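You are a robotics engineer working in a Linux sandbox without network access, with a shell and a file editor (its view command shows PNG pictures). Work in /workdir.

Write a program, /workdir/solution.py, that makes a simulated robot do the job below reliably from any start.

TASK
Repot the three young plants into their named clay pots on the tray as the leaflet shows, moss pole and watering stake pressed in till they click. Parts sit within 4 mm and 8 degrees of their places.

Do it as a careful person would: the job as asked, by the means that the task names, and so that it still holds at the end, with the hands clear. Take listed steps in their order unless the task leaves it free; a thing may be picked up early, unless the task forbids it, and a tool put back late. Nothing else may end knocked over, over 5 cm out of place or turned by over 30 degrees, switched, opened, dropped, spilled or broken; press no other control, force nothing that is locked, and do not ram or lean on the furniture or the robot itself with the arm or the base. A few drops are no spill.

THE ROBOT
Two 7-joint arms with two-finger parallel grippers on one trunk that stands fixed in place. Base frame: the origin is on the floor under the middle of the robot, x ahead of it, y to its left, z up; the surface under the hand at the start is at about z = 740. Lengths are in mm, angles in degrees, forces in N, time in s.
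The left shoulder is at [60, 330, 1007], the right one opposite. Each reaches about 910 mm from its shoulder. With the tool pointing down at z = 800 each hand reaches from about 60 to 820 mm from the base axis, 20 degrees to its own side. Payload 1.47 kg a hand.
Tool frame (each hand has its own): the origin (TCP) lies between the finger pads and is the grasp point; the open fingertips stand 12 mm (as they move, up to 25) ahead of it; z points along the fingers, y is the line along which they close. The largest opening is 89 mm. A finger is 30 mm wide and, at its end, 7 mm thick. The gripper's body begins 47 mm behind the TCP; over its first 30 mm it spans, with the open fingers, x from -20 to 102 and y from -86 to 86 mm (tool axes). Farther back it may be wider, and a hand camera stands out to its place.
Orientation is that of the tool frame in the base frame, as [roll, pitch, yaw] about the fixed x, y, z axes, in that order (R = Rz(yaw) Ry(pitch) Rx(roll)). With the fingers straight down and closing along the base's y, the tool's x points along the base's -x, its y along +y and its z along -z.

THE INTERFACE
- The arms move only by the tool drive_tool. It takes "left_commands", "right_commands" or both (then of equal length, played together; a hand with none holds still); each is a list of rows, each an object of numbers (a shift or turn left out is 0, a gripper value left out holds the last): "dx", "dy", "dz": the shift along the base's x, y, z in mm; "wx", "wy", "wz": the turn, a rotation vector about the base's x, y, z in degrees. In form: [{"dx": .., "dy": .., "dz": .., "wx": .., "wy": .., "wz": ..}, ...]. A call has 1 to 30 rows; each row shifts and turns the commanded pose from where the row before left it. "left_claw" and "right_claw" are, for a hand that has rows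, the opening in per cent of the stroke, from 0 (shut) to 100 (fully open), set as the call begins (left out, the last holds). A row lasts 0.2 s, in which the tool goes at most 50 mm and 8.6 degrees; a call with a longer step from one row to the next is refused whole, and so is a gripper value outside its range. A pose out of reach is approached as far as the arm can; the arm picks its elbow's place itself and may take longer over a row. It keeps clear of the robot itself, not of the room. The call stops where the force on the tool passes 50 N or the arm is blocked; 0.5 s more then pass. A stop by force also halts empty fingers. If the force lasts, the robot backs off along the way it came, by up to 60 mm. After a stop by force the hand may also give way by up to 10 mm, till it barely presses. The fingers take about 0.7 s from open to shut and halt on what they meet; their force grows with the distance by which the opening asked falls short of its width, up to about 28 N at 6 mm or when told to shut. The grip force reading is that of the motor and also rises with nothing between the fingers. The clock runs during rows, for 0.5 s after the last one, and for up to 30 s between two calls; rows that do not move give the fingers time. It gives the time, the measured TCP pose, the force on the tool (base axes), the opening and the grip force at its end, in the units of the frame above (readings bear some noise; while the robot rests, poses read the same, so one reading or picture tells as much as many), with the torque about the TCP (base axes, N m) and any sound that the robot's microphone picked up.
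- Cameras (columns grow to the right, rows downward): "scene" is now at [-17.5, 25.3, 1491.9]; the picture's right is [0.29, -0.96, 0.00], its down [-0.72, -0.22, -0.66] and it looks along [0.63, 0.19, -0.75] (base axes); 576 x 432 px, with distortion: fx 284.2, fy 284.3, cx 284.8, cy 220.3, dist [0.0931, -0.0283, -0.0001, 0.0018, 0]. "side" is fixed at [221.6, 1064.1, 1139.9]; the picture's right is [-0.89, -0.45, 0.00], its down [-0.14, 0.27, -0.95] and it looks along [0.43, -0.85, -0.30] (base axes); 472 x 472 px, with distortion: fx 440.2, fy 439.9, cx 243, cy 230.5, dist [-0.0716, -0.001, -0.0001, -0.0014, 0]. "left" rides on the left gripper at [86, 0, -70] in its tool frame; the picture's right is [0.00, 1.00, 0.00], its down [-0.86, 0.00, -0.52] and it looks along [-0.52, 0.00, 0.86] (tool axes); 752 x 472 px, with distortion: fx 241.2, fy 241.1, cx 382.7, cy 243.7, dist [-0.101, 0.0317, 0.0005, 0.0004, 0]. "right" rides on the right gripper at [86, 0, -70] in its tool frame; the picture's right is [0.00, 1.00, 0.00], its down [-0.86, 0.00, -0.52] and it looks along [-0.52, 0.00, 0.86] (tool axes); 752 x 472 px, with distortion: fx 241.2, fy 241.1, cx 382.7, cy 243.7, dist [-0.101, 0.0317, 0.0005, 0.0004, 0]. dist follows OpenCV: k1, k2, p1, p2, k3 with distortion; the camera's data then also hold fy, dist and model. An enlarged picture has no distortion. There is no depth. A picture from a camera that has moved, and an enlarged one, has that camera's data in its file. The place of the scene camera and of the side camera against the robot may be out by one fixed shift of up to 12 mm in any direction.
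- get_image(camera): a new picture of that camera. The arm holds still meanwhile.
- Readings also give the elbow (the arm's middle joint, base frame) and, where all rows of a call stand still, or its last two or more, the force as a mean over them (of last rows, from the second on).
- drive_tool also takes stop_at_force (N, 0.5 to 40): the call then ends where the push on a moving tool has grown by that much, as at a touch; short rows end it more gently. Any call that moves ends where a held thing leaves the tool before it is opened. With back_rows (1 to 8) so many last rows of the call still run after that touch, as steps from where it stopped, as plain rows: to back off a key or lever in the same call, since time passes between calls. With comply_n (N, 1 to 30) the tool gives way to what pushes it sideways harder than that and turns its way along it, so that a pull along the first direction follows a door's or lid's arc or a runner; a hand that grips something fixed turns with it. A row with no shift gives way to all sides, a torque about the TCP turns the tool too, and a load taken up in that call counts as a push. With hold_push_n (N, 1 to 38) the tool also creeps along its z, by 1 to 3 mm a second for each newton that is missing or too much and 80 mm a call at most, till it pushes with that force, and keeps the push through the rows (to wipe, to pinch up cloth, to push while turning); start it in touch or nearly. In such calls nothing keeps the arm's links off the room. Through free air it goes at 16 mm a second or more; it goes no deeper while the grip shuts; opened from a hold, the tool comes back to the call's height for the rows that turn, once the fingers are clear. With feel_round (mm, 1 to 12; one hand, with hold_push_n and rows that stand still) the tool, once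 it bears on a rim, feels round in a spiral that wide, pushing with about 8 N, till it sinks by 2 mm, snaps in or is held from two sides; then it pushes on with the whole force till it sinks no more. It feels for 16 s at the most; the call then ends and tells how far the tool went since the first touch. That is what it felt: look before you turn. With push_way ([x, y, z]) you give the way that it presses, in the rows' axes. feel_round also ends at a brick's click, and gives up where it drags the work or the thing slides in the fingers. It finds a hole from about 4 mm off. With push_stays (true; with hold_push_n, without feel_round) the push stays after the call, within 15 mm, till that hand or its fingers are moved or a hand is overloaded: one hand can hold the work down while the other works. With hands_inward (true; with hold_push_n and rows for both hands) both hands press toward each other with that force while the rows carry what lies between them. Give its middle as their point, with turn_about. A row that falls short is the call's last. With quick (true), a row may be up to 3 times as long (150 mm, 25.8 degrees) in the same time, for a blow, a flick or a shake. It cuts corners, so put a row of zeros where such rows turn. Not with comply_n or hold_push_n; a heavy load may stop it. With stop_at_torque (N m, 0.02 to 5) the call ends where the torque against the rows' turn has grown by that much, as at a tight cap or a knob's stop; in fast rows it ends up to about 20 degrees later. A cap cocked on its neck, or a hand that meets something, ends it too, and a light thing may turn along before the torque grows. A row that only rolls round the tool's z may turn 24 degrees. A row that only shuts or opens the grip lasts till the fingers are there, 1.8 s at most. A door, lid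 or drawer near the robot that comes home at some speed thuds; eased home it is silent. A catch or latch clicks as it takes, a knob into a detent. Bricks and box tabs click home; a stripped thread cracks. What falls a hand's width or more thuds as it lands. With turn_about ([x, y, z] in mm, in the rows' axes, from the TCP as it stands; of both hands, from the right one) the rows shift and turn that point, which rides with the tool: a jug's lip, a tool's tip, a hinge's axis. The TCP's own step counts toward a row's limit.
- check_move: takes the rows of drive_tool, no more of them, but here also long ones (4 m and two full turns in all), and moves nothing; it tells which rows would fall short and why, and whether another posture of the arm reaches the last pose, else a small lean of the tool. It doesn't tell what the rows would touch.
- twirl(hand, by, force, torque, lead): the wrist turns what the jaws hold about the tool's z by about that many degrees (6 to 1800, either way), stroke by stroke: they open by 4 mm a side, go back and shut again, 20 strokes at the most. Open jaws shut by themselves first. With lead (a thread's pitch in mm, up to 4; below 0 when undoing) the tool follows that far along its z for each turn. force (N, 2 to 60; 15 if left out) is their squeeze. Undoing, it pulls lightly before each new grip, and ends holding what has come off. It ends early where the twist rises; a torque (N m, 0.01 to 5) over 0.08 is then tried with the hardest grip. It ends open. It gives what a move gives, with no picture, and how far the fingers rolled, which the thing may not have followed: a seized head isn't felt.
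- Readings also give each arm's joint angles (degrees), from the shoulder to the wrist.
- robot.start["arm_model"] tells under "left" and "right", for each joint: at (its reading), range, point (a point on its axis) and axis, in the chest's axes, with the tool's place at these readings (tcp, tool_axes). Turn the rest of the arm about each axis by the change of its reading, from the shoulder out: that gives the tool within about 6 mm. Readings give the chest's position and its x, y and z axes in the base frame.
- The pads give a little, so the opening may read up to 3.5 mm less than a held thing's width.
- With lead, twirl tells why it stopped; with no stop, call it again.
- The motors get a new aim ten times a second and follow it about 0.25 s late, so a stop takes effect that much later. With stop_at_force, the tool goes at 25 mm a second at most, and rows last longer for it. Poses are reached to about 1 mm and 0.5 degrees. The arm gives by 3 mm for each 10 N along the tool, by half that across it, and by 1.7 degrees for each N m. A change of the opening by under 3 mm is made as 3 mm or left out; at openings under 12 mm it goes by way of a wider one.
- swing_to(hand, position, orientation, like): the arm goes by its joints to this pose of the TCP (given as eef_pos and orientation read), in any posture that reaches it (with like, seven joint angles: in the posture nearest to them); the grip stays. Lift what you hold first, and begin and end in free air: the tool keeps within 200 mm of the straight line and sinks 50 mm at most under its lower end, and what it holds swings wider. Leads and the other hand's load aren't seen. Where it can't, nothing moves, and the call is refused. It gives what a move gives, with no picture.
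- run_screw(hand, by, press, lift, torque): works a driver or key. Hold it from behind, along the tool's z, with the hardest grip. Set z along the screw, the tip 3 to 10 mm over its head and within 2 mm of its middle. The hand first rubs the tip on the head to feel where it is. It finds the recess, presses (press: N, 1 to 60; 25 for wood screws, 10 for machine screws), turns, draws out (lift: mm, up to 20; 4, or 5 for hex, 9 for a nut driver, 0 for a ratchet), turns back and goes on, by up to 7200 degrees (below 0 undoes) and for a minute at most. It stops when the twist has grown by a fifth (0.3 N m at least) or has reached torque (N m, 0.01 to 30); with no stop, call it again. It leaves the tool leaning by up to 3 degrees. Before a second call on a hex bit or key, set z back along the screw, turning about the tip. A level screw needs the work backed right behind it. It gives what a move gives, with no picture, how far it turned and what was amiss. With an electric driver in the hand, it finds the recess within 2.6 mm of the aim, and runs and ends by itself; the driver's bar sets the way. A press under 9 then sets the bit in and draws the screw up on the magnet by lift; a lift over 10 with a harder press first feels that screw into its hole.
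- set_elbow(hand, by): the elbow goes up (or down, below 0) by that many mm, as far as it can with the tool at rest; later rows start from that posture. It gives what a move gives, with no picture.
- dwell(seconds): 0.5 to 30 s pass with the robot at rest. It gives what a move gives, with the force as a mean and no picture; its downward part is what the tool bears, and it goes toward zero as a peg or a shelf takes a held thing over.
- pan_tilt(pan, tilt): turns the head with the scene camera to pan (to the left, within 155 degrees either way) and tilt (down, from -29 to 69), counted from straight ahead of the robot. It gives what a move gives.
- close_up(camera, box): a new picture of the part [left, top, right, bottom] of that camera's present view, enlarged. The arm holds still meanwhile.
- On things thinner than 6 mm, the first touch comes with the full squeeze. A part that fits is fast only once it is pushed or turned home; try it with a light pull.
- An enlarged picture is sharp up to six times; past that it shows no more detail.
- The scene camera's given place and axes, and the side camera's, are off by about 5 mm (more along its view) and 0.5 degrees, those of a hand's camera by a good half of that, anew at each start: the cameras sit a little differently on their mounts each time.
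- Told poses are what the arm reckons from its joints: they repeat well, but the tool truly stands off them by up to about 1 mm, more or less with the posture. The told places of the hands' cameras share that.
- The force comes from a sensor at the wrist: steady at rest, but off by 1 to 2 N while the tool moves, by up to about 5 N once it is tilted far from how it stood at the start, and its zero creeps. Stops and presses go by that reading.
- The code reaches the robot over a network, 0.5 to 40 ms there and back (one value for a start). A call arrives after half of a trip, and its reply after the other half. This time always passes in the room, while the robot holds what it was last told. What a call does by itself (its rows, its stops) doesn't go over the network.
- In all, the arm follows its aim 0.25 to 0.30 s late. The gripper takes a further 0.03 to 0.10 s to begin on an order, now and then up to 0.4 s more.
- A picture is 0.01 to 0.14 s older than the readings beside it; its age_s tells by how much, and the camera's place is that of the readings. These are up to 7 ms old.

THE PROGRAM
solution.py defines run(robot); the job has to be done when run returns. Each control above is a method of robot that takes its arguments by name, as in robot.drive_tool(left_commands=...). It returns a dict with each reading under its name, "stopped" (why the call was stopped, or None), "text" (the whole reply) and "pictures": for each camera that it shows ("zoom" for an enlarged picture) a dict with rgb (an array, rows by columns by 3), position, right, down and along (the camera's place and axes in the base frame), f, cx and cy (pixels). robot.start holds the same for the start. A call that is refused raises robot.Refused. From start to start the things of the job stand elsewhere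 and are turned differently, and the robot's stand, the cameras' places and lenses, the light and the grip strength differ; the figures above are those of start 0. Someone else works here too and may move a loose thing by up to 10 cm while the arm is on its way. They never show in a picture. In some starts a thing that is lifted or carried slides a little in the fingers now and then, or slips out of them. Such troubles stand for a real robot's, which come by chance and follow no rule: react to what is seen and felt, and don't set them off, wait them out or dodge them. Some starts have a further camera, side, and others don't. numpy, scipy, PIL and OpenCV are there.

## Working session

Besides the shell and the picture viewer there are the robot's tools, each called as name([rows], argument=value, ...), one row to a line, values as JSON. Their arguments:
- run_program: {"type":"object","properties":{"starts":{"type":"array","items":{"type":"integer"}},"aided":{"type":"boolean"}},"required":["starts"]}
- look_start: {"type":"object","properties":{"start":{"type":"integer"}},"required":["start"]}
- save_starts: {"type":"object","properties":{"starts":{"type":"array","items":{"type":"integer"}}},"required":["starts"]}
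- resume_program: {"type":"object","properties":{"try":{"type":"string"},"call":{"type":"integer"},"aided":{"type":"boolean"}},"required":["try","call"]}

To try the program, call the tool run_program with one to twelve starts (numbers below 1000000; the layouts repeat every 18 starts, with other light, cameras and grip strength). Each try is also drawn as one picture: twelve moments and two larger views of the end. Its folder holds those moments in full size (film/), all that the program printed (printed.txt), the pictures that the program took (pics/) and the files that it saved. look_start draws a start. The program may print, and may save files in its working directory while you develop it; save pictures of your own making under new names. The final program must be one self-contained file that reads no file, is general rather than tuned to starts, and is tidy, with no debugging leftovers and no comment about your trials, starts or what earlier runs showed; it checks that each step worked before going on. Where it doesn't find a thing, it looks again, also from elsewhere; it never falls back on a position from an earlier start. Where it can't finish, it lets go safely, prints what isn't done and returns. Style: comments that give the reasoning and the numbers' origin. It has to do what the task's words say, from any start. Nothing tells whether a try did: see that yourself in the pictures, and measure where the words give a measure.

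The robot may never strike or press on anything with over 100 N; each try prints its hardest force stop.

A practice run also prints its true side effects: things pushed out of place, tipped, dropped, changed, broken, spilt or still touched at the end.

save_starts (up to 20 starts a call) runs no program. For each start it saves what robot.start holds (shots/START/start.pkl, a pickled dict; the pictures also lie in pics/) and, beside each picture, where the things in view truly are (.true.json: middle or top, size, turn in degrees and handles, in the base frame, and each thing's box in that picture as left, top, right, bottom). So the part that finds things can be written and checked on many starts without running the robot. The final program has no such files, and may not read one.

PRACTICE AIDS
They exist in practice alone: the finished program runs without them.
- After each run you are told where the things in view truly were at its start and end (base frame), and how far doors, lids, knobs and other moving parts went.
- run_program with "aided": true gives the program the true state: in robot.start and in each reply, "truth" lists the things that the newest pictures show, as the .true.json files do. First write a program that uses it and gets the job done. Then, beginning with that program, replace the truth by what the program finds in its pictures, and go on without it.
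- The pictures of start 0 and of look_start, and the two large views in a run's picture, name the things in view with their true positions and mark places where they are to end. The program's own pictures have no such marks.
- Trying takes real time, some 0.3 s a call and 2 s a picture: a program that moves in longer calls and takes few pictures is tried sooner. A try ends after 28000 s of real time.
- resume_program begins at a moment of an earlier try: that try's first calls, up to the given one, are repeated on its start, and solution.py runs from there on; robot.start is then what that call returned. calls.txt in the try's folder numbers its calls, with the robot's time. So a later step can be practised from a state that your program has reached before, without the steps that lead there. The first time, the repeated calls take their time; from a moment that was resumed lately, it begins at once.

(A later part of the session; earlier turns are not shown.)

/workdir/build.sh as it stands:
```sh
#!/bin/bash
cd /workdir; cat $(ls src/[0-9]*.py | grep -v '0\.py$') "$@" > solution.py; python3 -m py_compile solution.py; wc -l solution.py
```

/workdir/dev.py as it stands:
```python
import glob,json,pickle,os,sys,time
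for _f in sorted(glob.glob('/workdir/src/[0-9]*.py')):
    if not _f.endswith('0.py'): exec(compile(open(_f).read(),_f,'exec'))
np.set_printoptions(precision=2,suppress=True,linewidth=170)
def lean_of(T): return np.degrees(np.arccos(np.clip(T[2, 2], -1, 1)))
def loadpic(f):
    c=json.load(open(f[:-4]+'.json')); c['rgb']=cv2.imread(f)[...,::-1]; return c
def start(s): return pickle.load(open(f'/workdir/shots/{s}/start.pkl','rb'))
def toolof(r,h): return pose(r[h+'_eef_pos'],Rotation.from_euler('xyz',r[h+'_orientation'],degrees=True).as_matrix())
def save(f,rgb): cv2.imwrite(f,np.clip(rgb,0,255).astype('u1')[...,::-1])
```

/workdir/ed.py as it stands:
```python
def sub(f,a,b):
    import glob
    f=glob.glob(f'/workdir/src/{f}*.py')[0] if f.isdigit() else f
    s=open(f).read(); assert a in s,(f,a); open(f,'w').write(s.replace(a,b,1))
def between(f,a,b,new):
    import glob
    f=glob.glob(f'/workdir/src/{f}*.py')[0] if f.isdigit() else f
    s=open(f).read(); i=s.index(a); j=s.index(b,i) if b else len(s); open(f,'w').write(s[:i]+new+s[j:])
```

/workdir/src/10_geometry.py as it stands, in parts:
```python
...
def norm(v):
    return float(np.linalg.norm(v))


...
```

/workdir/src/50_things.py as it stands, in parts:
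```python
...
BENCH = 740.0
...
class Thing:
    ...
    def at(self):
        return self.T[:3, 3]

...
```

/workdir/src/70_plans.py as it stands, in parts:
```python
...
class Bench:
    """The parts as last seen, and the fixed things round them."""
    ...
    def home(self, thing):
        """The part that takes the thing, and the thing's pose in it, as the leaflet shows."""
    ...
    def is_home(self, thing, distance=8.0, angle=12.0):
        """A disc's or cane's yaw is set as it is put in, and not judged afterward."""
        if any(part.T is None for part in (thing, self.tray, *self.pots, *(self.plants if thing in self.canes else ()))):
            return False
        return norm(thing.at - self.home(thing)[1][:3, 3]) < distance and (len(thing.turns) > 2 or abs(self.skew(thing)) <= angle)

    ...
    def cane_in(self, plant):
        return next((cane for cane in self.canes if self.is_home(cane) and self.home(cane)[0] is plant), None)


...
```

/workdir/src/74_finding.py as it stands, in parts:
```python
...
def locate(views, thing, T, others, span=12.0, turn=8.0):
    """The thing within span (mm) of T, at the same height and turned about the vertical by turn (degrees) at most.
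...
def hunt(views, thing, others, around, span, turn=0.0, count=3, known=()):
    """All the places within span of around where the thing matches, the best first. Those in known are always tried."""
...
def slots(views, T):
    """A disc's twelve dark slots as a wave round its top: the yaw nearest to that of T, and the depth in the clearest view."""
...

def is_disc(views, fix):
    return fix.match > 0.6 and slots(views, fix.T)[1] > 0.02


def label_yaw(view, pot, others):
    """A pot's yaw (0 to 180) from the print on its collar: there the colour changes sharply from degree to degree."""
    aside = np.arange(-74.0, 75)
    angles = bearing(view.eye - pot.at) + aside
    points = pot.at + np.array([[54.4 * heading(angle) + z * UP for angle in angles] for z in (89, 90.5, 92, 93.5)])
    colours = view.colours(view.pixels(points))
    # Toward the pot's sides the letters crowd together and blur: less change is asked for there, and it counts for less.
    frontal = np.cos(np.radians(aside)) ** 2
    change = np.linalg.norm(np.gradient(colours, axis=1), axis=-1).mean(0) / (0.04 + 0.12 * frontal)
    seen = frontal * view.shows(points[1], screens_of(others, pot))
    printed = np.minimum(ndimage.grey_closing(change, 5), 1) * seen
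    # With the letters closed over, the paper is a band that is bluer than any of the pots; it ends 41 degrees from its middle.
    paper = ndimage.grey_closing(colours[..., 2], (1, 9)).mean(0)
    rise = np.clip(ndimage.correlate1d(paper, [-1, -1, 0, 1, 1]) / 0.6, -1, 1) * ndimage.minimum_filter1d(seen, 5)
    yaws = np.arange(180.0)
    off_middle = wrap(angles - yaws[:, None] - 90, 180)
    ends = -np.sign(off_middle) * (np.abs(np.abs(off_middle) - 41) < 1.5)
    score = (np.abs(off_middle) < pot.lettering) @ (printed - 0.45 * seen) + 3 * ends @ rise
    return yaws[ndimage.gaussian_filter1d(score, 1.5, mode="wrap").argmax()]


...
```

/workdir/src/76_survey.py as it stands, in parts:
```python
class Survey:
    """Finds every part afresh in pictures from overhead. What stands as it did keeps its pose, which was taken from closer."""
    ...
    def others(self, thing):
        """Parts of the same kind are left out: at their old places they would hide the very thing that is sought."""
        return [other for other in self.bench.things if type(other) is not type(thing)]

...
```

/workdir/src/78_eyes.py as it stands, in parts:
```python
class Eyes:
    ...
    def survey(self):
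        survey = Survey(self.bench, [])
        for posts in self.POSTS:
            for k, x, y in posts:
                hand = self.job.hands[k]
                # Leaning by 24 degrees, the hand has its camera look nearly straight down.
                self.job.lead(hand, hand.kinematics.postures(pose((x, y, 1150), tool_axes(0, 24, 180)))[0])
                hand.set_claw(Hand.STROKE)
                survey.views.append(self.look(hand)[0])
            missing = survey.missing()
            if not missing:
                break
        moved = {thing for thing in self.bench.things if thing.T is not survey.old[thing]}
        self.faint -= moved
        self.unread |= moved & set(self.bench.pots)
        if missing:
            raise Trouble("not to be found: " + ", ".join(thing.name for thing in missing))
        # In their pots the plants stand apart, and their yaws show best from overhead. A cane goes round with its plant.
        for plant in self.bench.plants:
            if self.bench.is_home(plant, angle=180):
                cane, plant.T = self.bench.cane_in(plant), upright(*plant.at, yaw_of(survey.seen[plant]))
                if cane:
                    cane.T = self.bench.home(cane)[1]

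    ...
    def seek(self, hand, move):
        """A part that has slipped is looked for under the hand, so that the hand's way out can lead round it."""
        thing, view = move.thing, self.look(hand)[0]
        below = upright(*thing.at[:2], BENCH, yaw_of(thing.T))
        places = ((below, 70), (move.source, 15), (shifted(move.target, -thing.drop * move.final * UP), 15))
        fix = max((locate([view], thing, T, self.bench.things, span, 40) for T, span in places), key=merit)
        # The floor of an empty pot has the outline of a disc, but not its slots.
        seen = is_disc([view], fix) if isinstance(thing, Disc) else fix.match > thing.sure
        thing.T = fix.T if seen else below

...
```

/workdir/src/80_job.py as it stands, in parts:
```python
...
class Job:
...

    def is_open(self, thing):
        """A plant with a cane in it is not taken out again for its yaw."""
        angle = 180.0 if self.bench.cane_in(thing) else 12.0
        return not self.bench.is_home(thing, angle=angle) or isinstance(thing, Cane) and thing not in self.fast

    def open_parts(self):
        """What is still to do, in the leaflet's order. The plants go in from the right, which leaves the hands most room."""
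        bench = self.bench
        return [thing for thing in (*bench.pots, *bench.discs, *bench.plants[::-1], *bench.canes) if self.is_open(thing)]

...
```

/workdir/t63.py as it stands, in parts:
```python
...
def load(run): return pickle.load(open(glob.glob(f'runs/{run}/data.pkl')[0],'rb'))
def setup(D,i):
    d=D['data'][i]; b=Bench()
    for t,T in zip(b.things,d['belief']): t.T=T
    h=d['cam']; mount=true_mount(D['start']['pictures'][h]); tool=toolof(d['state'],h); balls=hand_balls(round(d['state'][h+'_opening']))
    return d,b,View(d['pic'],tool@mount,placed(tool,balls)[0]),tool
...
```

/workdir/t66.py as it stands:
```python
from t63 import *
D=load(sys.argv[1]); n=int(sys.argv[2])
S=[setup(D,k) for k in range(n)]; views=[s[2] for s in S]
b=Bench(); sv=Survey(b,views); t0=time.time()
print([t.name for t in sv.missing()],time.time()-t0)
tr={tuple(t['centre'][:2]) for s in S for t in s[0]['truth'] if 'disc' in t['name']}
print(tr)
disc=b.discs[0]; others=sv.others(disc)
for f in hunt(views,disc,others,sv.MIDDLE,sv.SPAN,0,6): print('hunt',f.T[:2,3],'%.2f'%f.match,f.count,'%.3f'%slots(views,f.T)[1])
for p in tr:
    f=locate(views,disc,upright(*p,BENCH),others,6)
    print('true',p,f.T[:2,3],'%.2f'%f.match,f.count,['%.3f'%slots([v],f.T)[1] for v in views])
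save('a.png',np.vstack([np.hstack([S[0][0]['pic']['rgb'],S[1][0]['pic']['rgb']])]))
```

View /workdir/a.png

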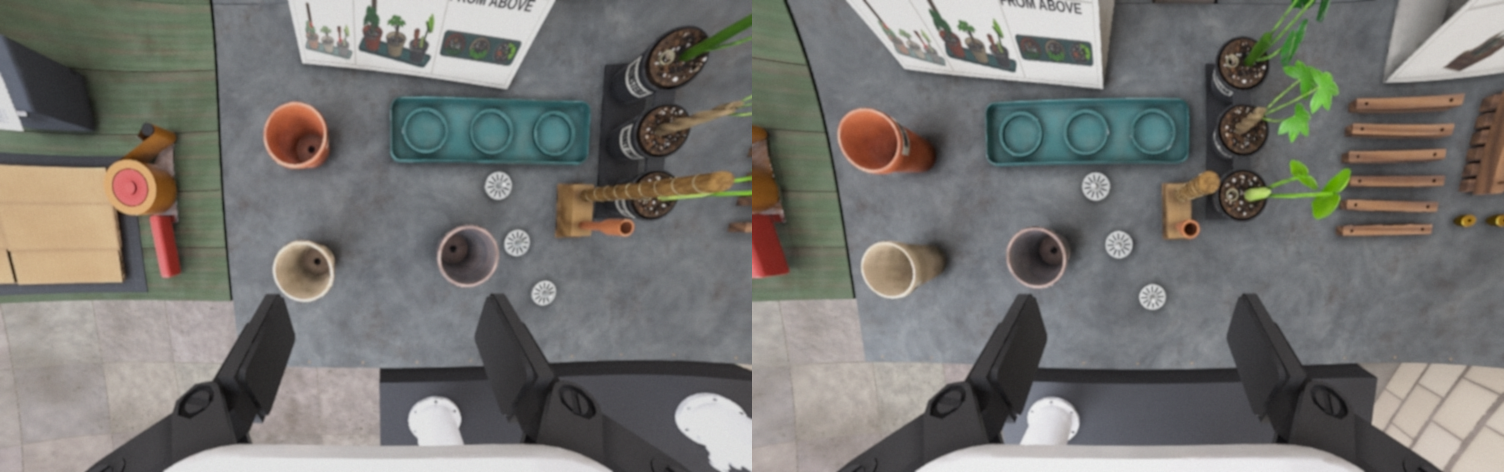

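```bash
cd /workdir && ls runs/*/data.pkl | wc -l && cat > t67.py <<'E'
from t63 import *
rows=[]
for f in sorted(glob.glob('runs/0[234]*/data.pkl'))[int(sys.argv[1])::2]:
    try: D=pickle.load(open(f,'rb'))
    except Exception: continue
    if not isinstance(D,dict) or 'data' not in D or not D['data'] or 'belief' not in D['data'][0]: continue
    data=D['data']; i=0
    while i<len(data):
        if data[i]['tag']=='over':
            j=i
            while j<len(data) and data[j]['tag']=='over' and j<i+3: j+=1
            if j-i==3 and j<len(data) and data[j]['tag']!='over':
                try: S=[setup(D,k) for k in range(i,j)]; b=setup(D,j)[1] if data[j]['cam']!='scene' else None
                except Exception as e: print('skip',f,e); break
                if b is None:
                    b=Bench()
                    for t,T in zip(b.things,data[j]['belief']): t.T=T
                views=[s[2] for s in S]
                if all(t.T is not None for t in b.things) and S[0][0]['truth']:
                    sv=Survey(b,views); disc=b.discs[0]; others=sv.others(disc)
                    tr=np.array([t['centre'] for s in S for t in s[0]['truth'] if 'disc' in t['name']]).reshape(-1,3)
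                    isd=lambda T: bool(len(tr) and np.linalg.norm(tr[:,:2]-T[:2,3],axis=1).min()<9)
                    for fx in hunt(views,disc,others,sv.MIDDLE,sv.SPAN,0,6):
                        if all(norm((fx.T-p.T)[:2,3])>40 for p in b.pots): rows.append((f,i,'bench',isd(fx.T),fx.match,slots(views,fx.T)[1],fx.count,fx.T[:2,3]))
                    for k,disc in enumerate(b.discs):
                        if norm(b.plants[k].at[:2]-b.pots[k].at[:2])<20: continue
                        fx=locate(views,disc,b.home(disc)[1],others,5)
                        rows.append((f,i,'pot',isd(b.pots[k].T),fx.match,slots(views,fx.T)[1],fx.count,fx.T[:2,3]))
            i=j
        else: i+=1
pickle.dump(rows,open(f'discs{sys.argv[1]}.pkl','wb'))
E
(timeout 560 python3 t67.py 0 & timeout 560 python3 t67.py 1; wait) 2>&1 | tail -5; python3 - <<'E'
import pickle,numpy as np
R=pickle.load(open('/workdir/discs0.pkl','rb'))+pickle.load(open('/workdir/discs1.pkl','rb'))
for where in('bench','pot'):
  for t in(True,False):
    r=[x for x in R if x[2]==where and x[3]==t]; print(where,t,len(r))
    r.sort(key=lambda x:(x[4]+20*x[5])*(1 if t else -1))
    for x in r[:10]: print('   ',x[0][5:-9],x[1],'m%.2f s%.3f n%d'%x[4:7],x[7].round())
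    if r: print('   slots range',min(x[5] for x in r),max(x[5] for x in r),'match',min(x[4] for x in r),max(x[4] for x in r))
E
```

```text
71
bench True 210
    025_start1 0 m0.82 s0.035 n144 [387. -46.]
    040_start44 0 m1.00 s0.028 n144 [460.  84.]
    029_start35 0 m0.89 s0.034 n101 [440. -80.]
    027_start1 0 m0.81 s0.039 n144 [387. -46.]
    028_start29 0 m1.00 s0.030 n144 [511.  66.]
    028_start29 0 m1.00 s0.030 n144 [483. 165.]
    029_start31 0 m0.98 s0.033 n144 [430. -78.]
    028_start29 0 m0.91 s0.036 n144 [665. 362.]
    033_start42 0 m0.98 s0.033 n144 [377.  15.]
    040_start48 0 m0.91 s0.038 n144 [471. 331.]
   slots range 0.027727855819152193 0.08452388893194669 match 0.7890592601564196 1.0
bench False 205
    028_start29 82 m0.75 s0.008 n42 [ 792. -222.]
    027_start1 87 m0.67 s0.010 n66 [884.   3.]
    027_start28 74 m0.67 s0.010 n43 [888. 597.]
    029_start34 0 m0.83 s0.001 n144 [726. -48.]
    027_start28 82 m0.53 s0.016 n48 [706. -70.]
    040_start45 0 m0.83 s0.001 n144 [716.  20.]
    033_start41 0 m0.83 s0.000 n142 [712. 109.]
    028_start1 86 m0.69 s0.007 n37 [ 788. -224.]
    027_start1 79 m0.64 s0.009 n67 [885.   2.]
    029_start30 0 m0.80 s0.000 n144 [726.  53.]
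   slots range 0.0003487945084064336 0.01607541232974427 match 0.5000952346652162 0.8340832966345327
pot True 58
    033_start42 60 m0.48 s0.006 n47 [701. 134.]
    033_start42 102 m0.46 s0.008 n48 [712. 142.]
    033_start42 87 m0.57 s0.007 n49 [703. 138.]
    033_start42 73 m0.54 s0.008 n49 [703. 137.]
    033_start42 112 m0.59 s0.007 n57 [713. 132.]
    033_start42 47 m0.57 s0.009 n50 [703. 136.]
    030_start8 80 m0.99 s0.019 n42 [742. 283.]
    030_start8 60 m1.00 s0.019 n42 [742. 283.]
    030_start8 86 m1.00 s0.019 n43 [742. 283.]
    029_start31 47 m1.00 s0.021 n44 [739. 279.]
   slots range 0.005865350457366057 0.05813538504973496 match 0.46352226336797075 1.0
pot False 213
    033_start41 28 m0.95 s0.011 n42 [702. 382.]
    033_start30 34 m0.95 s0.005 n47 [725.  54.]
    030_start7 40 m0.85 s0.009 n48 [728. -40.]
    028_start6 29 m0.87 s0.007 n43 [707. 272.]
    025_start1 13 m0.87 s0.006 n40 [727. 204.]
    040_start51 0 m0.85 s0.007 n31 [724. 607.]
    027_start1 0 m0.87 s0.006 n44 [422. 183.]
    040_start47 18 m0.90 s0.004 n43 [734. 215.]
    025_start1 0 m0.85 s0.006 n44 [422. 183.]
    029_start37 0 m0.87 s0.004 n46 [419. 185.]
   slots range 0.0004345085554717237 0.010723252944874542 match 0.0 0.9502089047262853
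```

```bash
cd /workdir && python3 - <<'E'
import pickle,numpy as np
R=pickle.load(open('/workdir/discs0.pkl','rb'))+pickle.load(open('/workdir/discs1.pkl','rb'))
r=[x for x in R if x[2]=='bench' and not x[3]]
for lo in (.6,.7,.75,.8): print(lo,sorted(round(x[5],4) for x in r if x[4]>lo)[-5:])
r=[x for x in R if x[2]=='pot' and not x[3]]
print(sorted((round(x[5],4),round(x[4],2)) for x in r)[-8:])
r=[x for x in R if x[2]=='pot' and x[3]]
print(sorted((round(x[5],4),round(x[4],2)) for x in r)[:20])
E
cp -r src src_old8; cat ed.py; for s in 42 45 47 48 49 50 51 52 53 54; do echo $s $(grep -c . runs/040_start$s/log.txt) $(tail -1 runs/040_start$s/log.txt); grep -E 'TROUBLE|STOP |###|SLID!' runs/040_start$s/log.txt | cut -c1-140; done
```

```text
0.6 [np.float64(0.0081), np.float64(0.0089), np.float64(0.0094), np.float64(0.0103), np.float64(0.0103)]
0.7 [np.float64(0.0009), np.float64(0.001), np.float64(0.0012), np.float64(0.0019), np.float64(0.0081)]
0.75 [np.float64(0.0009), np.float64(0.0009), np.float64(0.001), np.float64(0.0012), np.float64(0.0019)]
0.8 [np.float64(0.0004), np.float64(0.0005), np.float64(0.0007), np.float64(0.0009)]
[(np.float64(0.0073), 0.75), (np.float64(0.0074), 0.75), (np.float64(0.0074), 0.76), (np.float64(0.008), 0.57), (np.float64(0.0087), 0.85), (np.float64(0.0092), 0.69), (np.float64(0.0095), 0.75), (np.float64(0.0107), 0.95)]
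[(np.float64(0.0059), 0.48), (np.float64(0.0065), 0.57), (np.float64(0.0068), 0.59), (np.float64(0.0077), 0.46), (np.float64(0.0085), 0.54), (np.float64(0.0086), 0.57), (np.float64(0.0187), 0.99), (np.float64(0.0188), 1.0), (np.float64(0.0191), 1.0), (np.float64(0.021), 1.0), (np.float64(0.0226), 1.0), (np.float64(0.026), 1.0), (np.float64(0.0263), 1.0), (np.float64(0.0268), 1.0), (np.float64(0.0273), 1.0), (np.float64(0.0274), 1.0), (np.float64(0.0276), 1.0), (np.float64(0.028), 1.0), (np.float64(0.0293), 1.0), (np.float64(0.0302), 1.0)]
def sub(f,a,b):
    import glob
    f=glob.glob(f'/workdir/src/{f}*.py')[0] if f.isdigit() else f
    s=open(f).read(); assert a in s,(f,a); open(f,'w').write(s.replace(a,b,1))
def between(f,a,b,new):
    import glob
    f=glob.glob(f'/workdir/src/{f}*.py')[0] if f.isdigit() else f
    s=open(f).read(); i=s.index(a); j=s.index(b,i) if b else len(s); open(f,'w').write(s[:i]+new+s[j:])
42 164 END c378 t720 cpu 119
45 147 END c334 t644 cpu 124
47 162 END c380 t754 cpu 185
!!! TROUBLE the slate pot is not where it was c64 t132
48 155 END c344 t672 cpu 142
49 164 END c371 t733 cpu 162
50 156 END c357 t715 cpu 186
51 171 END c388 t761 cpu 163
52 154 END c372 t744 cpu 172
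53 169 END c382 t717 cpu 124
54 158 END c352 t654 cpu 109
```

```bash
cd /workdir && python3 - <<'E'
from ed import *
between('74','def is_disc','def label_yaw','''def is_disc(views, fix):
    """By outline and slots together, as a soft picture shows little of the slots. More is asked for in a pot,
    whose bare floor has a disc's outline too."""
    return fix.match > 0.6 and fix.match + 20 * slots(views, fix.T)[1] > (1.28 if fix.T[2, 3] > BENCH + 3 else 1.0)


''')
between('80','    def is_open','    def open_parts','''    def is_open(self, thing):
        """A plant that took its cane stands sound. It is not taken out again for its yaw, or for what the pictures err by."""
        limits = (15.0, 180.0) if self.bench.cane_in(thing) else ()
        return not self.bench.is_home(thing, *limits) or isinstance(thing, Cane) and thing not in self.fast

''')
sub('78','if self.bench.is_home(plant, angle=180):','if self.bench.is_home(plant, 15, 180):')
sub('78',"""        # The floor of an empty pot has the outline of a disc, but not its slots.
""","")
E
./build.sh log_tail.py; python3 t66.py 040_start46 3 | head -1
```

```text
2297 solution.py
[] 12.910028457641602
```

run_program(starts=[46,55,56,57,58,59,60,61,62,63,64,65], aided=true)

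```text
start 46: the program ran to its end; ended at 756 s after 383 calls; force stops 0; side effects: none; picture: runs/041_start46/film.png
truly, at the start (base frame, mm): windowsill tray middle [720.0, 230.0, 750.0], turned -90.0 degrees; terracotta windowsill pot middle [687.0, 597.0, 790.0], turned -163.0 degrees; drain disc middle [378.0, 94.0, 755.0], turned 63.0 degrees; young monstera middle [819.0, -67.0, 861.0], turned 1.0 degrees; cream windowsill pot middle [454.0, 592.0, 790.0], turned -64.0 degrees; drain disc middle [611.0, 211.0, 755.0], turned -171.0 degrees; young money tree middle [704.0, -70.0, 856.0], turned 1.0 degrees; slate windowsill pot middle [479.0, 304.0, 790.0], turned -84.0 degrees; drain disc middle [491.0, 165.0, 755.0], turned 123.0 degrees; young elephant ear middle [589.0, -71.0, 872.0], turned 1.0 degrees; moss pole middle [591.0, 45.0, 857.0], turned -89.0 degrees; watering stake middle [531.0, 44.0, 808.0], turned -89.0 degrees; cane block middle [561.0, 45.0, 759.0], turned -89.0 degrees; nursery pack middle [704.0, -60.0, 777.0], turned -89.0 degrees; cedar slat middle [525.0, -415.0, 750.0], turned -88.0 degrees; cedar slat middle [577.0, -419.0, 750.0], turned -91.0 degrees
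truly, at the end (base frame, mm): windowsill tray middle [720.0, 230.0, 750.0], turned -90.0 degrees; terracotta windowsill pot middle [719.0, 364.0, 794.0], turned -90.0 degrees; drain disc middle [721.0, 96.0, 764.0], turned 24.0 degrees; young monstera middle [712.0, 365.0, 869.0], turned -88.0 degrees; cream windowsill pot middle [718.0, 231.0, 794.0], turned -88.0 degrees; drain disc middle [720.0, 365.0, 764.0], turned -179.0 degrees; young money tree middle [709.0, 232.0, 865.0], turned -90.0 degrees; slate windowsill pot middle [721.0, 95.0, 794.0], turned -94.0 degrees; drain disc middle [719.0, 231.0, 764.0], turned 118.0 degrees; young elephant ear middle [724.0, 86.0, 881.0], turned 21.0 degrees; moss pole middle [742.0, 366.0, 908.0], turned -75.0 degrees; watering stake middle [713.0, 115.0, 859.0], turned -55.0 degrees
Looking again, as the slate pot is not where it was.
All three plants are repotted.

start 55: the program ran to its end; ended at 762 s after 370 calls; force stops 0; side effects: none; picture: runs/041_start55/film.png
truly, at the start (base frame, mm): windowsill tray middle [728.0, 67.0, 750.0], turned -89.0 degrees; terracotta windowsill pot middle [740.0, 418.0, 790.0], turned -91.0 degrees; drain disc middle [550.0, 157.0, 755.0], turned 18.0 degrees; young monstera middle [797.0, -236.0, 861.0], turned 24.0 degrees; cream windowsill pot middle [482.0, 494.0, 790.0], turned 152.0 degrees; drain disc middle [586.0, 14.0, 755.0], turned -6.0 degrees; young money tree middle [692.0, -284.0, 856.0], turned 24.0 degrees; slate windowsill pot middle [418.0, 184.0, 790.0], turned -19.0 degrees; drain disc middle [386.0, -42.0, 755.0], turned -78.0 degrees; young elephant ear middle [587.0, -330.0, 872.0], turned 24.0 degrees; moss pole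 middle [589.0, -92.0, 857.0], turned -93.0 degrees; watering stake middle [529.0, -88.0, 808.0], turned -93.0 degrees; cane block middle [559.0, -90.0, 759.0], turned -93.0 degrees; nursery pack middle [688.0, -275.0, 777.0], turned -66.0 degrees; cedar slat middle [525.0, -565.0, 750.0], turned -88.0 degrees; cedar slat middle [577.0, -569.0, 750.0], turned -91.0 degrees
truly, at the end (base frame, mm): windowsill tray middle [728.0, 67.0, 750.0], turned -89.0 degrees; terracotta windowsill pot middle [725.0, 203.0, 794.0], turned -89.0 degrees; drain disc middle [726.0, 204.0, 764.0], turned 31.0 degrees; young monstera middle [718.0, 202.0, 869.0], turned -87.0 degrees; cream windowsill pot middle [727.0, 66.0, 794.0], turned 87.0 degrees; drain disc middle [729.0, 65.0, 764.0], turned 1.0 degrees; young money tree middle [718.0, 66.0, 865.0], turned -90.0 degrees; slate windowsill pot middle [731.0, -69.0, 794.0], turned -94.0 degrees; drain disc middle [732.0, -69.0, 764.0], turned -61.0 degrees; young elephant ear middle [734.0, -77.0, 881.0], turned 21.0 degrees; moss pole middle [749.0, 203.0, 908.0], turned -74.0 degrees; watering stake middle [723.0, -48.0, 859.0], turned -100.0 degrees
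truly, parts that move: brown carton right bottom flap turns from 90 (shut) to 0 (open) degrees: -0 at the start, -0 to -0 on the way, -0 at the end
Looking again, as the drain disc for the terracotta pot is not where it was.
All three plants are repotted.

start 56: the program ran to its end; ended at 666 s after 350 calls; force stops 0; side effects: none; picture: runs/041_start56/film.png
truly, at the start (base frame, mm): windowsill tray middle [707.0, 206.0, 750.0], turned -90.0 degrees; terracotta windowsill pot middle [707.0, 539.0, 790.0], turned 10.0 degrees; drain disc middle [494.0, 525.0, 755.0], turned 143.0 degrees; young monstera middle [812.0, -101.0, 861.0], turned 5.0 degrees; cream windowsill pot middle [495.0, 410.0, 790.0], turned -89.0 degrees; drain disc middle [567.0, 211.0, 755.0], turned 15.0 degrees; young money tree middle [698.0, -113.0, 856.0], turned 5.0 degrees; slate windowsill pot middle [416.0, 256.0, 790.0], turned -56.0 degrees; drain disc middle [453.0, 123.0, 755.0], turned 149.0 degrees; young elephant ear middle [583.0, -123.0, 872.0], turned 5.0 degrees; moss pole middle [594.0, 27.0, 857.0], turned -96.0 degrees; watering stake middle [534.0, 33.0, 808.0], turned -96.0 degrees; cane block middle [564.0, 30.0, 759.0], turned -96.0 degrees; nursery pack middle [697.0, -103.0, 777.0], turned -85.0 degrees; cedar slat middle [525.0, -415.0, 750.0], turned -88.0 degrees; cedar slat middle [577.0, -419.0, 750.0], turned -91.0 degrees
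truly, at the end (base frame, mm): windowsill tray middle [707.0, 206.0, 750.0], turned -90.0 degrees; terracotta windowsill pot middle [708.0, 342.0, 794.0], turned -89.0 degrees; drain disc middle [705.0, 342.0, 764.0], turned 151.0 degrees; young monstera middle [700.0, 342.0, 869.0], turned -90.0 degrees; cream windowsill pot middle [707.0, 206.0, 794.0], turned -91.0 degrees; drain disc middle [706.0, 207.0, 764.0], turned 30.0 degrees; young money tree middle [697.0, 207.0, 865.0], turned -89.0 degrees; slate windowsill pot middle [707.0, 69.0, 794.0], turned -92.0 degrees; drain disc middle [708.0, 70.0, 764.0], turned 152.0 degrees; young elephant ear middle [710.0, 60.0, 881.0], turned 20.0 degrees; moss pole middle [730.0, 341.0, 908.0], turned -59.0 degrees; watering stake middle [700.0, 89.0, 859.0], turned -71.0 degrees
All three plants are repotted.

start 57: the program ran to its end; ended at 787 s after 396 calls; force stops 0; side effects: none; picture: runs/041_start57/film.png
truly, at the start (base frame, mm): windowsill tray middle [734.0, 100.0, 750.0], turned -93.0 degrees; terracotta windowsill pot middle [733.0, 515.0, 790.0], turned -88.0 degrees; drain disc middle [579.0, 96.0, 755.0], turned -100.0 degrees; young monstera middle [748.0, -232.0, 861.0], turned -3.0 degrees; cream windowsill pot middle [553.0, 427.0, 790.0], turned -30.0 degrees; drain disc middle [506.0, 4.0, 755.0], turned -85.0 degrees; young money tree middle [634.0, -226.0, 856.0], turned -3.0 degrees; slate windowsill pot middle [472.0, 270.0, 790.0], turned -103.0 degrees; drain disc middle [452.0, 136.0, 755.0], turned -75.0 degrees; young elephant ear middle [519.0, -218.0, 872.0], turned -3.0 degrees; moss pole middle [594.0, -109.0, 857.0], turned -101.0 degrees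; watering stake middle [535.0, -98.0, 808.0], turned -101.0 degrees; nursery pack middle [634.0, -216.0, 777.0], turned -93.0 degrees; cane block middle [565.0, -104.0, 759.0], turned -101.0 degrees; cedar slat middle [525.0, -565.0, 750.0], turned -88.0 degrees; cedar slat middle [577.0, -569.0, 750.0], turned -91.0 degrees
truly, at the end (base frame, mm): windowsill tray middle [734.0, 100.0, 750.0], turned -93.0 degrees; terracotta windowsill pot middle [739.0, 236.0, 794.0], turned -92.0 degrees; drain disc middle [734.0, 100.0, 764.0], turned -93.0 degrees; young monstera middle [729.0, 237.0, 869.0], turned -91.0 degrees; cream windowsill pot middle [734.0, 99.0, 794.0], turned -93.0 degrees; drain disc middle [726.0, -38.0, 764.0], turned -91.0 degrees; young money tree middle [725.0, 99.0, 865.0], turned -93.0 degrees; slate windowsill pot middle [728.0, -36.0, 794.0], turned -94.0 degrees; drain disc middle [740.0, 234.0, 764.0], turned -63.0 degrees; young elephant ear middle [729.0, -45.0, 881.0], turned 19.0 degrees; moss pole middle [759.0, 236.0, 908.0], turned -76.0 degrees; watering stake middle [719.0, -16.0, 859.0], turned -86.0 degrees
Looking again, as the terracotta pot is not where it was.
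All three plants are repotted.

start 58: the program ran to its end; ended at 753 s after 384 calls; force stops 0; side effects: none; picture: runs/041_start58/film.png
truly, at the start (base frame, mm): windowsill tray middle [726.0, 152.0, 750.0], turned -89.0 degrees; terracotta windowsill pot middle [682.0, 556.0, 790.0], turned 20.0 degrees; drain disc middle [586.0, 183.0, 755.0], turned 4.0 degrees; young monstera middle [715.0, -182.0, 861.0], turned 12.0 degrees; cream windowsill pot middle [395.0, 428.0, 790.0], turned 117.0 degrees; drain disc middle [494.0, 127.0, 755.0], turned 69.0 degrees; young money tree middle [604.0, -207.0, 856.0], turned 12.0 degrees; slate windowsill pot middle [459.0, 266.0, 790.0], turned -101.0 degrees; drain disc middle [584.0, 65.0, 755.0], turned -17.0 degrees; young elephant ear middle [491.0, -230.0, 872.0], turned 12.0 degrees; moss pole middle [524.0, -30.0, 857.0], turned -84.0 degrees; watering stake middle [464.0, -36.0, 808.0], turned -84.0 degrees; nursery pack middle [601.0, -198.0, 777.0], turned -78.0 degrees; cedar slat middle [577.0, -519.0, 750.0], turned -91.0 degrees; cedar slat middle [525.0, -515.0, 750.0], turned -88.0 degrees; cedar slat middle [629.0, -523.0, 750.0], turned -90.0 degrees
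truly, at the end (base frame, mm): windowsill tray middle [726.0, 152.0, 750.0], turned -89.0 degrees; terracotta windowsill pot middle [725.0, 288.0, 794.0], turned 89.0 degrees; drain disc middle [727.0, 291.0, 764.0], turned 2.0 degrees; young monstera middle [717.0, 288.0, 869.0], turned -88.0 degrees; cream windowsill pot middle [726.0, 152.0, 794.0], turned 86.0 degrees; drain disc middle [727.0, 152.0, 764.0], turned 93.0 degrees; young money tree middle [717.0, 151.0, 865.0], turned -89.0 degrees; slate windowsill pot middle [726.0, 17.0, 794.0], turned -89.0 degrees; drain disc middle [727.0, 18.0, 764.0], turned -18.0 degrees; young elephant ear middle [729.0, 11.0, 881.0], turned 24.0 degrees; moss pole middle [747.0, 288.0, 908.0], turned -68.0 degrees; watering stake middle [717.0, 39.0, 859.0], turned -68.0 degrees
All three plants are repotted.

start 59: the program ran to its end; ended at 741 s after 372 calls; force stops 0; side effects: none; picture: runs/041_start59/film.png
truly, at the start (base frame, mm): windowsill tray middle [708.0, 243.0, 750.0], turned -88.0 degrees; terracotta windowsill pot middle [683.0, 608.0, 790.0], turned -29.0 degrees; drain disc middle [537.0, 303.0, 755.0], turned -140.0 degrees; young monstera middle [811.0, -164.0, 861.0], turned -21.0 degrees; cream windowsill pot middle [477.0, 608.0, 790.0], turned -3.0 degrees; drain disc middle [397.0, 219.0, 755.0], turned 0.0 degrees; young money tree middle [704.0, -123.0, 856.0], turned -21.0 degrees; slate windowsill pot middle [456.0, 458.0, 790.0], turned -176.0 degrees; drain disc middle [492.0, -24.0, 755.0], turned -13.0 degrees; young elephant ear middle [597.0, -80.0, 872.0], turned -21.0 degrees; moss pole middle [535.0, 137.0, 857.0], turned -99.0 degrees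; watering stake middle [476.0, 146.0, 808.0], turned -99.0 degrees; cane block middle [505.0, 141.0, 759.0], turned -99.0 degrees; cedar slat middle [525.0, -415.0, 750.0], turned -88.0 degrees; nursery pack middle [708.0, -114.0, 777.0], turned -111.0 degrees; cedar slat middle [577.0, -419.0, 750.0], turned -91.0 degrees
truly, at the end (base frame, mm): windowsill tray middle [708.0, 243.0, 750.0], turned -88.0 degrees; terracotta windowsill pot middle [703.0, 380.0, 794.0], turned -87.0 degrees; drain disc middle [704.0, 379.0, 764.0], turned -150.0 degrees; young monstera middle [695.0, 380.0, 869.0], turned -87.0 degrees; cream windowsill pot middle [708.0, 242.0, 794.0], turned -89.0 degrees; drain disc middle [709.0, 242.0, 764.0], turned 3.0 degrees; young money tree middle [698.0, 243.0, 865.0], turned -88.0 degrees; slate windowsill pot middle [712.0, 108.0, 794.0], turned 92.0 degrees; drain disc middle [712.0, 109.0, 764.0], turned 3.0 degrees; young elephant ear middle [716.0, 100.0, 881.0], turned 24.0 degrees; moss pole middle [726.0, 381.0, 908.0], turned -87.0 degrees; watering stake middle [704.0, 128.0, 859.0], turned -82.0 degrees
Looking again, as the cream pot did not come along as it was taken.
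All three plants are repotted.

start 60: the program ran to its end; ended at 667 s after 352 calls; force stops 0; side effects: none; picture: runs/041_start60/film.png
truly, at the start (base frame, mm): windowsill tray middle [708.0, 133.0, 750.0], turned -90.0 degrees; terracotta windowsill pot middle [708.0, 437.0, 790.0], turned 170.0 degrees; drain disc middle [379.0, 15.0, 755.0], turned -104.0 degrees; young monstera middle [682.0, -172.0, 861.0], turned 6.0 degrees; cream windowsill pot middle [439.0, 461.0, 790.0], turned 96.0 degrees; drain disc middle [557.0, 98.0, 755.0], turned 175.0 degrees; young money tree middle [568.0, -186.0, 856.0], turned 6.0 degrees; slate windowsill pot middle [523.0, 264.0, 790.0], turned 46.0 degrees; drain disc middle [860.0, -30.0, 755.0], turned 93.0 degrees; young elephant ear middle [453.0, -197.0, 872.0], turned 6.0 degrees; moss pole middle [586.0, -40.0, 857.0], turned -99.0 degrees; watering stake middle [527.0, -31.0, 808.0], turned -99.0 degrees; nursery pack middle [567.0, -176.0, 777.0], turned -84.0 degrees; cane block middle [556.0, -36.0, 759.0], turned -99.0 degrees
truly, at the end (base frame, mm): windowsill tray middle [708.0, 133.0, 750.0], turned -90.0 degrees; terracotta windowsill pot middle [708.0, 269.0, 794.0], turned 89.0 degrees; drain disc middle [707.0, 134.0, 764.0], turned -113.0 degrees; young monstera middle [701.0, 271.0, 869.0], turned -87.0 degrees; cream windowsill pot middle [708.0, 135.0, 794.0], turned 91.0 degrees; drain disc middle [706.0, 269.0, 764.0], turned 179.0 degrees; young money tree middle [697.0, 135.0, 865.0], turned -90.0 degrees; slate windowsill pot middle [708.0, 0.0, 794.0], turned 92.0 degrees; drain disc middle [710.0, -1.0, 764.0], turned 90.0 degrees; young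 elephant ear middle [711.0, -10.0, 881.0], turned 20.0 degrees; moss pole middle [732.0, 272.0, 908.0], turned -89.0 degrees; watering stake middle [701.0, 19.0, 859.0], turned -86.0 degrees
truly, parts that move: brown carton right wall turns from 90 (shut) to 0 (open) degrees: 2 at the start, 2 to 2 on the way, 2 at the end; brown carton right bottom flap turns from 90 (shut) to 0 (open) degrees: -0 at the start, -0 to -0 on the way, -0 at the end
All three plants are repotted.

start 61: the program ran to its end; ended at 777 s after 391 calls; force stops 0; side effects: none; picture: runs/041_start61/film.png
truly, at the start (base frame, mm): windowsill tray middle [729.0, 95.0, 750.0], turned -91.0 degrees; terracotta windowsill pot middle [722.0, 425.0, 790.0], turned 166.0 degrees; drain disc middle [593.0, 136.0, 755.0], turned -7.0 degrees; young monstera middle [831.0, -211.0, 861.0], turned 13.0 degrees; cream windowsill pot middle [599.0, 571.0, 790.0], turned 5.0 degrees; drain disc middle [599.0, 456.0, 755.0], turned -111.0 degrees; young money tree middle [720.0, -239.0, 856.0], turned 13.0 degrees; slate windowsill pot middle [493.0, 253.0, 790.0], turned 94.0 degrees; drain disc middle [552.0, 41.0, 755.0], turned -136.0 degrees; young elephant ear middle [608.0, -264.0, 872.0], turned 13.0 degrees; moss pole middle [542.0, -58.0, 857.0], turned -86.0 degrees; watering stake middle [482.0, -63.0, 808.0], turned -86.0 degrees; cane block middle [512.0, -60.0, 759.0], turned -86.0 degrees; nursery pack middle [718.0, -229.0, 777.0], turned -77.0 degrees; cedar slat middle [525.0, -515.0, 750.0], turned -88.0 degrees
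truly, at the end (base frame, mm): windowsill tray middle [729.0, 95.0, 750.0], turned -91.0 degrees; terracotta windowsill pot middle [732.0, 231.0, 794.0], turned 89.0 degrees; drain disc middle [727.0, 94.0, 764.0], turned -1.0 degrees; young monstera middle [722.0, 231.0, 869.0], turned -91.0 degrees; cream windowsill pot middle [727.0, 95.0, 794.0], turned -91.0 degrees; young money tree middle [716.0, 95.0, 865.0], turned -91.0 degrees; slate windowsill pot middle [726.0, -42.0, 794.0], turned 89.0 degrees; drain disc middle [727.0, -41.0, 764.0], turned -153.0 degrees; young elephant ear middle [729.0, -52.0, 881.0], turned 18.0 degrees; moss pole middle [753.0, 230.0, 908.0], turned -61.0 degrees; watering stake middle [720.0, -23.0, 859.0], turned -71.0 degrees
Looking again, as the money tree did not come along as it was taken.
All three plants are repotted.

start 62: the program ran to its end; ended at 656 s after 348 calls; force stops 0; side effects: none; picture: runs/041_start62/film.png
truly, at the start (base frame, mm): windowsill tray middle [739.0, 149.0, 750.0], turned -90.0 degrees; terracotta windowsill pot middle [722.0, 512.0, 790.0], turned 61.0 degrees; drain disc middle [604.0, 172.0, 755.0], turned -25.0 degrees; young monstera middle [826.0, -283.0, 861.0], turned -20.0 degrees; cream windowsill pot middle [490.0, 503.0, 790.0], turned -81.0 degrees; drain disc middle [589.0, 82.0, 755.0], turned -105.0 degrees; young money tree middle [718.0, -245.0, 856.0], turned -20.0 degrees; slate windowsill pot middle [506.0, 326.0, 790.0], turned -87.0 degrees; drain disc middle [459.0, 84.0, 755.0], turned 105.0 degrees; young elephant ear middle [610.0, -205.0, 872.0], turned -20.0 degrees; moss pole middle [617.0, -48.0, 857.0], turned -67.0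 degrees; watering stake middle [562.0, -72.0, 808.0], turned -67.0 degrees; cane block middle [590.0, -60.0, 759.0], turned -67.0 degrees; nursery pack middle [722.0, -236.0, 777.0], turned -110.0 degrees; cedar slat middle [525.0, -515.0, 750.0], turned -88.0 degrees; cedar slat middle [577.0, -519.0, 750.0], turned -91.0 degrees
truly, at the end (base frame, mm): windowsill tray middle [739.0, 149.0, 750.0], turned -90.0 degrees; terracotta windowsill pot middle [739.0, 283.0, 794.0], turned 90.0 degrees; drain disc middle [739.0, 282.0, 764.0], turned -33.0 degrees; young monstera middle [731.0, 283.0, 869.0], turned -90.0 degrees; cream windowsill pot middle [739.0, 149.0, 794.0], turned -87.0 degrees; drain disc middle [741.0, 14.0, 764.0], turned -96.0 degrees; young money tree middle [729.0, 149.0, 865.0], turned -89.0 degrees; slate windowsill pot middle [740.0, 15.0, 794.0], turned -88.0 degrees; drain disc middle [740.0, 149.0, 764.0], turned 118.0 degrees; young elephant ear middle [744.0, 5.0, 881.0], turned 17.0 degrees; moss pole middle [762.0, 283.0, 908.0], turned -43.0 degrees; watering stake middle [735.0, 34.0, 859.0], turned -51.0 degrees
All three plants are repotted.

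start 63: the program ran to its end; ended at 626 s after 329 calls; force stops 0; side effects: none; picture: runs/041_start63/film.png
truly, at the start (base frame, mm): windowsill tray middle [724.0, 155.0, 750.0], turned -93.0 degrees; terracotta windowsill pot middle [716.0, 461.0, 790.0], turned -151.0 degrees; drain disc middle [601.0, 242.0, 755.0], turned -174.0 degrees; young monstera middle [728.0, -213.0, 861.0], turned -4.0 degrees; cream windowsill pot middle [521.0, 527.0, 790.0], turned -29.0 degrees; drain disc middle [437.0, 154.0, 755.0], turned -81.0 degrees; young money tree middle [614.0, -206.0, 856.0], turned -4.0 degrees; slate windowsill pot middle [519.0, 352.0, 790.0], turned 170.0 degrees; drain disc middle [581.0, 76.0, 755.0], turned 45.0 degrees; young elephant ear middle [499.0, -197.0, 872.0], turned -4.0 degrees; moss pole middle [579.0, -48.0, 857.0], turned -62.0 degrees; watering stake middle [526.0, -76.0, 808.0], turned -62.0 degrees; cane block middle [552.0, -62.0, 759.0], turned -62.0 degrees; nursery pack middle [614.0, -196.0, 777.0], turned -94.0 degrees
truly, at the end (base frame, mm): windowsill tray middle [724.0, 155.0, 750.0], turned -93.0 degrees; terracotta windowsill pot middle [731.0, 291.0, 794.0], turned -93.0 degrees; young monstera middle [723.0, 293.0, 869.0], turned -92.0 degrees; cream windowsill pot middle [723.0, 154.0, 794.0], turned -94.0 degrees; drain disc middle [724.0, 154.0, 764.0], turned -93.0 degrees; young money tree middle [714.0, 155.0, 865.0], turned -93.0 degrees; slate windowsill pot middle [716.0, 19.0, 794.0], turned 84.0 degrees; drain disc middle [717.0, 19.0, 764.0], turned 58.0 degrees; young elephant ear middle [720.0, 10.0, 881.0], turned 17.0 degrees; moss pole middle [754.0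, 292.0, 908.0], turned -77.0 degrees; watering stake middle [711.0, 39.0, 859.0], turned -28.0 degrees
All three plants are repotted.

start 64: the program ran to its end; ended at 722 s after 384 calls; force stops 0; side effects: none; picture: runs/041_start64/film.png
truly, at the start (base frame, mm): windowsill tray middle [720.0, 230.0, 750.0], turned -90.0 degrees; terracotta windowsill pot middle [687.0, 597.0, 790.0], turned -163.0 degrees; drain disc middle [378.0, 94.0, 755.0], turned 63.0 degrees; young monstera middle [819.0, -67.0, 861.0], turned 1.0 degrees; cream windowsill pot middle [454.0, 592.0, 790.0], turned -64.0 degrees; drain disc middle [611.0, 211.0, 755.0], turned -171.0 degrees; young money tree middle [704.0, -70.0, 856.0], turned 1.0 degrees; slate windowsill pot middle [479.0, 304.0, 790.0], turned -84.0 degrees; drain disc middle [491.0, 165.0, 755.0], turned 123.0 degrees; young elephant ear middle [589.0, -71.0, 872.0], turned 1.0 degrees; moss pole middle [591.0, 45.0, 857.0], turned -89.0 degrees; watering stake middle [531.0, 44.0, 808.0], turned -89.0 degrees; cane block middle [561.0, 45.0, 759.0], turned -89.0 degrees; nursery pack middle [704.0, -60.0, 777.0], turned -89.0 degrees; leaflet middle [931.0, 392.0, 873.0], turned -97.0 degrees; cedar slat middle [525.0, -415.0, 750.0], turned -88.0 degrees
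truly, at the end (base frame, mm): windowsill tray middle [720.0, 230.0, 750.0], turned -90.0 degrees; terracotta windowsill pot middle [718.0, 365.0, 794.0], turned -91.0 degrees; drain disc middle [720.0, 95.0, 764.0], turned 30.0 degrees; young monstera middle [710.0, 366.0, 869.0], turned -89.0 degrees; cream windowsill pot middle [720.0, 231.0, 794.0], turned -90.0 degrees; drain disc middle [720.0, 364.0, 764.0], turned -179.0 degrees; young money tree middle [711.0, 231.0, 865.0], turned -90.0 degrees; slate windowsill pot middle [720.0, 94.0, 794.0], turned -90.0 degrees; young elephant ear middle [723.0, 86.0, 881.0], turned 20.0 degrees; moss pole middle [741.0, 366.0, 908.0], turned -75.0 degrees; watering stake middle [712.0, 116.0, 859.0], turned -70.0 degrees
All three plants are repotted.

start 65: the program ran to its end; ended at 714 s after 359 calls; force stops 0; side effects: none; picture: runs/041_start65/film.png
truly, at the start (base frame, mm): windowsill tray middle [732.0, 73.0, 750.0], turned 88.0 degrees; terracotta windowsill pot middle [654.0, 481.0, 790.0], turned 93.0 degrees; drain disc middle [665.0, 359.0, 755.0], turned 169.0 degrees; young monstera middle [791.0, -233.0, 861.0], turned -4.0 degrees; cream windowsill pot middle [508.0, 479.0, 790.0], turned -5.0 degrees; drain disc middle [484.0, 162.0, 755.0], turned 140.0 degrees; young money tree middle [677.0, -226.0, 856.0], turned -4.0 degrees; slate windowsill pot middle [553.0, 331.0, 790.0], turned -171.0 degrees; drain disc middle [513.0, 64.0, 755.0], turned 62.0 degrees; young elephant ear middle [562.0, -216.0, 872.0], turned -4.0 degrees; moss pole middle [571.0, -90.0, 857.0], turned -76.0 degrees; watering stake middle [513.0, -104.0, 808.0], turned -76.0 degrees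; cane block middle [542.0, -97.0, 759.0], turned -76.0 degrees; cedar slat middle [525.0, -515.0, 750.0], turned -88.0 degrees; nursery pack middle [678.0, -216.0, 777.0], turned -94.0 degrees
truly, at the end (base frame, mm): windowsill tray middle [732.0, 73.0, 750.0], turned 88.0 degrees; terracotta windowsill pot middle [737.0, 209.0, 794.0], turned 89.0 degrees; drain disc middle [739.0, 208.0, 764.0], turned 178.0 degrees; young monstera middle [728.0, 208.0, 869.0], turned -89.0 degrees; cream windowsill pot middle [730.0, 72.0, 794.0], turned -93.0 degrees; drain disc middle [732.0, 72.0, 764.0], turned 146.0 degrees; young money tree middle [721.0, 71.0, 865.0], turned -92.0 degrees; slate windowsill pot middle [725.0, -62.0, 794.0], turned 85.0 degrees; drain disc middle [725.0, -60.0, 764.0], turned 63.0 degrees; young elephant ear middle [729.0, -70.0, 881.0], turned 21.0 degrees; moss pole middle [759.0, 208.0, 908.0], turned -45.0 degrees; watering stake middle [718.0, -41.0, 859.0], turned -86.0 degrees
Looking again, as the cream pot is not where it was.
All three plants are repotted.
```

```bash
cd /workdir; ls runs/041_start65; for s in 46 55 56 57 58 59 60 61 62 63 64 65; do echo $s $(tail -1 runs/041_start$s/log.txt); grep -E 'TROUBLE|STOP |###|SLID!' runs/041_start$s/log.txt | cut -c1-140; done
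```

```text
calls.txt
data.pkl
film
film.png
log.txt
pics
printed.txt
solution.py
46 END c383 t756 cpu 156
!!! TROUBLE the slate pot is not where it was c64 t133
55 END c370 t762 cpu 169
!!! TROUBLE the drain disc for the terracotta pot is not where it was c92 t190
56 END c350 t665 cpu 116
57 END c396 t786 cpu 218
!!! TROUBLE the terracotta pot is not where it was c22 t67
58 END c384 t752 cpu 150
### straighten elephant ear 7.2 err [0 0 0] y-1
### after 0.0
59 END c372 t740 cpu 169
    lift p14 SLID! m 0.42/134 [-1.   0.9  1. ] [ 0. -0.  0.]
!!! TROUBLE the cream pot did not come along as it was taken c52 t116
60 END c352 t667 cpu 123
61 END c391 t777 cpu 154
    lift p57 SLID! m 0.38/160 [ 0.2  2.4 -2.4] [-1. -1. -1.]
!!! TROUBLE the money tree did not come along as it was taken c225 t430
62 END c348 t656 cpu 150
63 END c329 t626 cpu 123
64 END c384 t722 cpu 120
65 END c359 t713 cpu 152
!!! TROUBLE the cream pot is not where it was c41 t101
```

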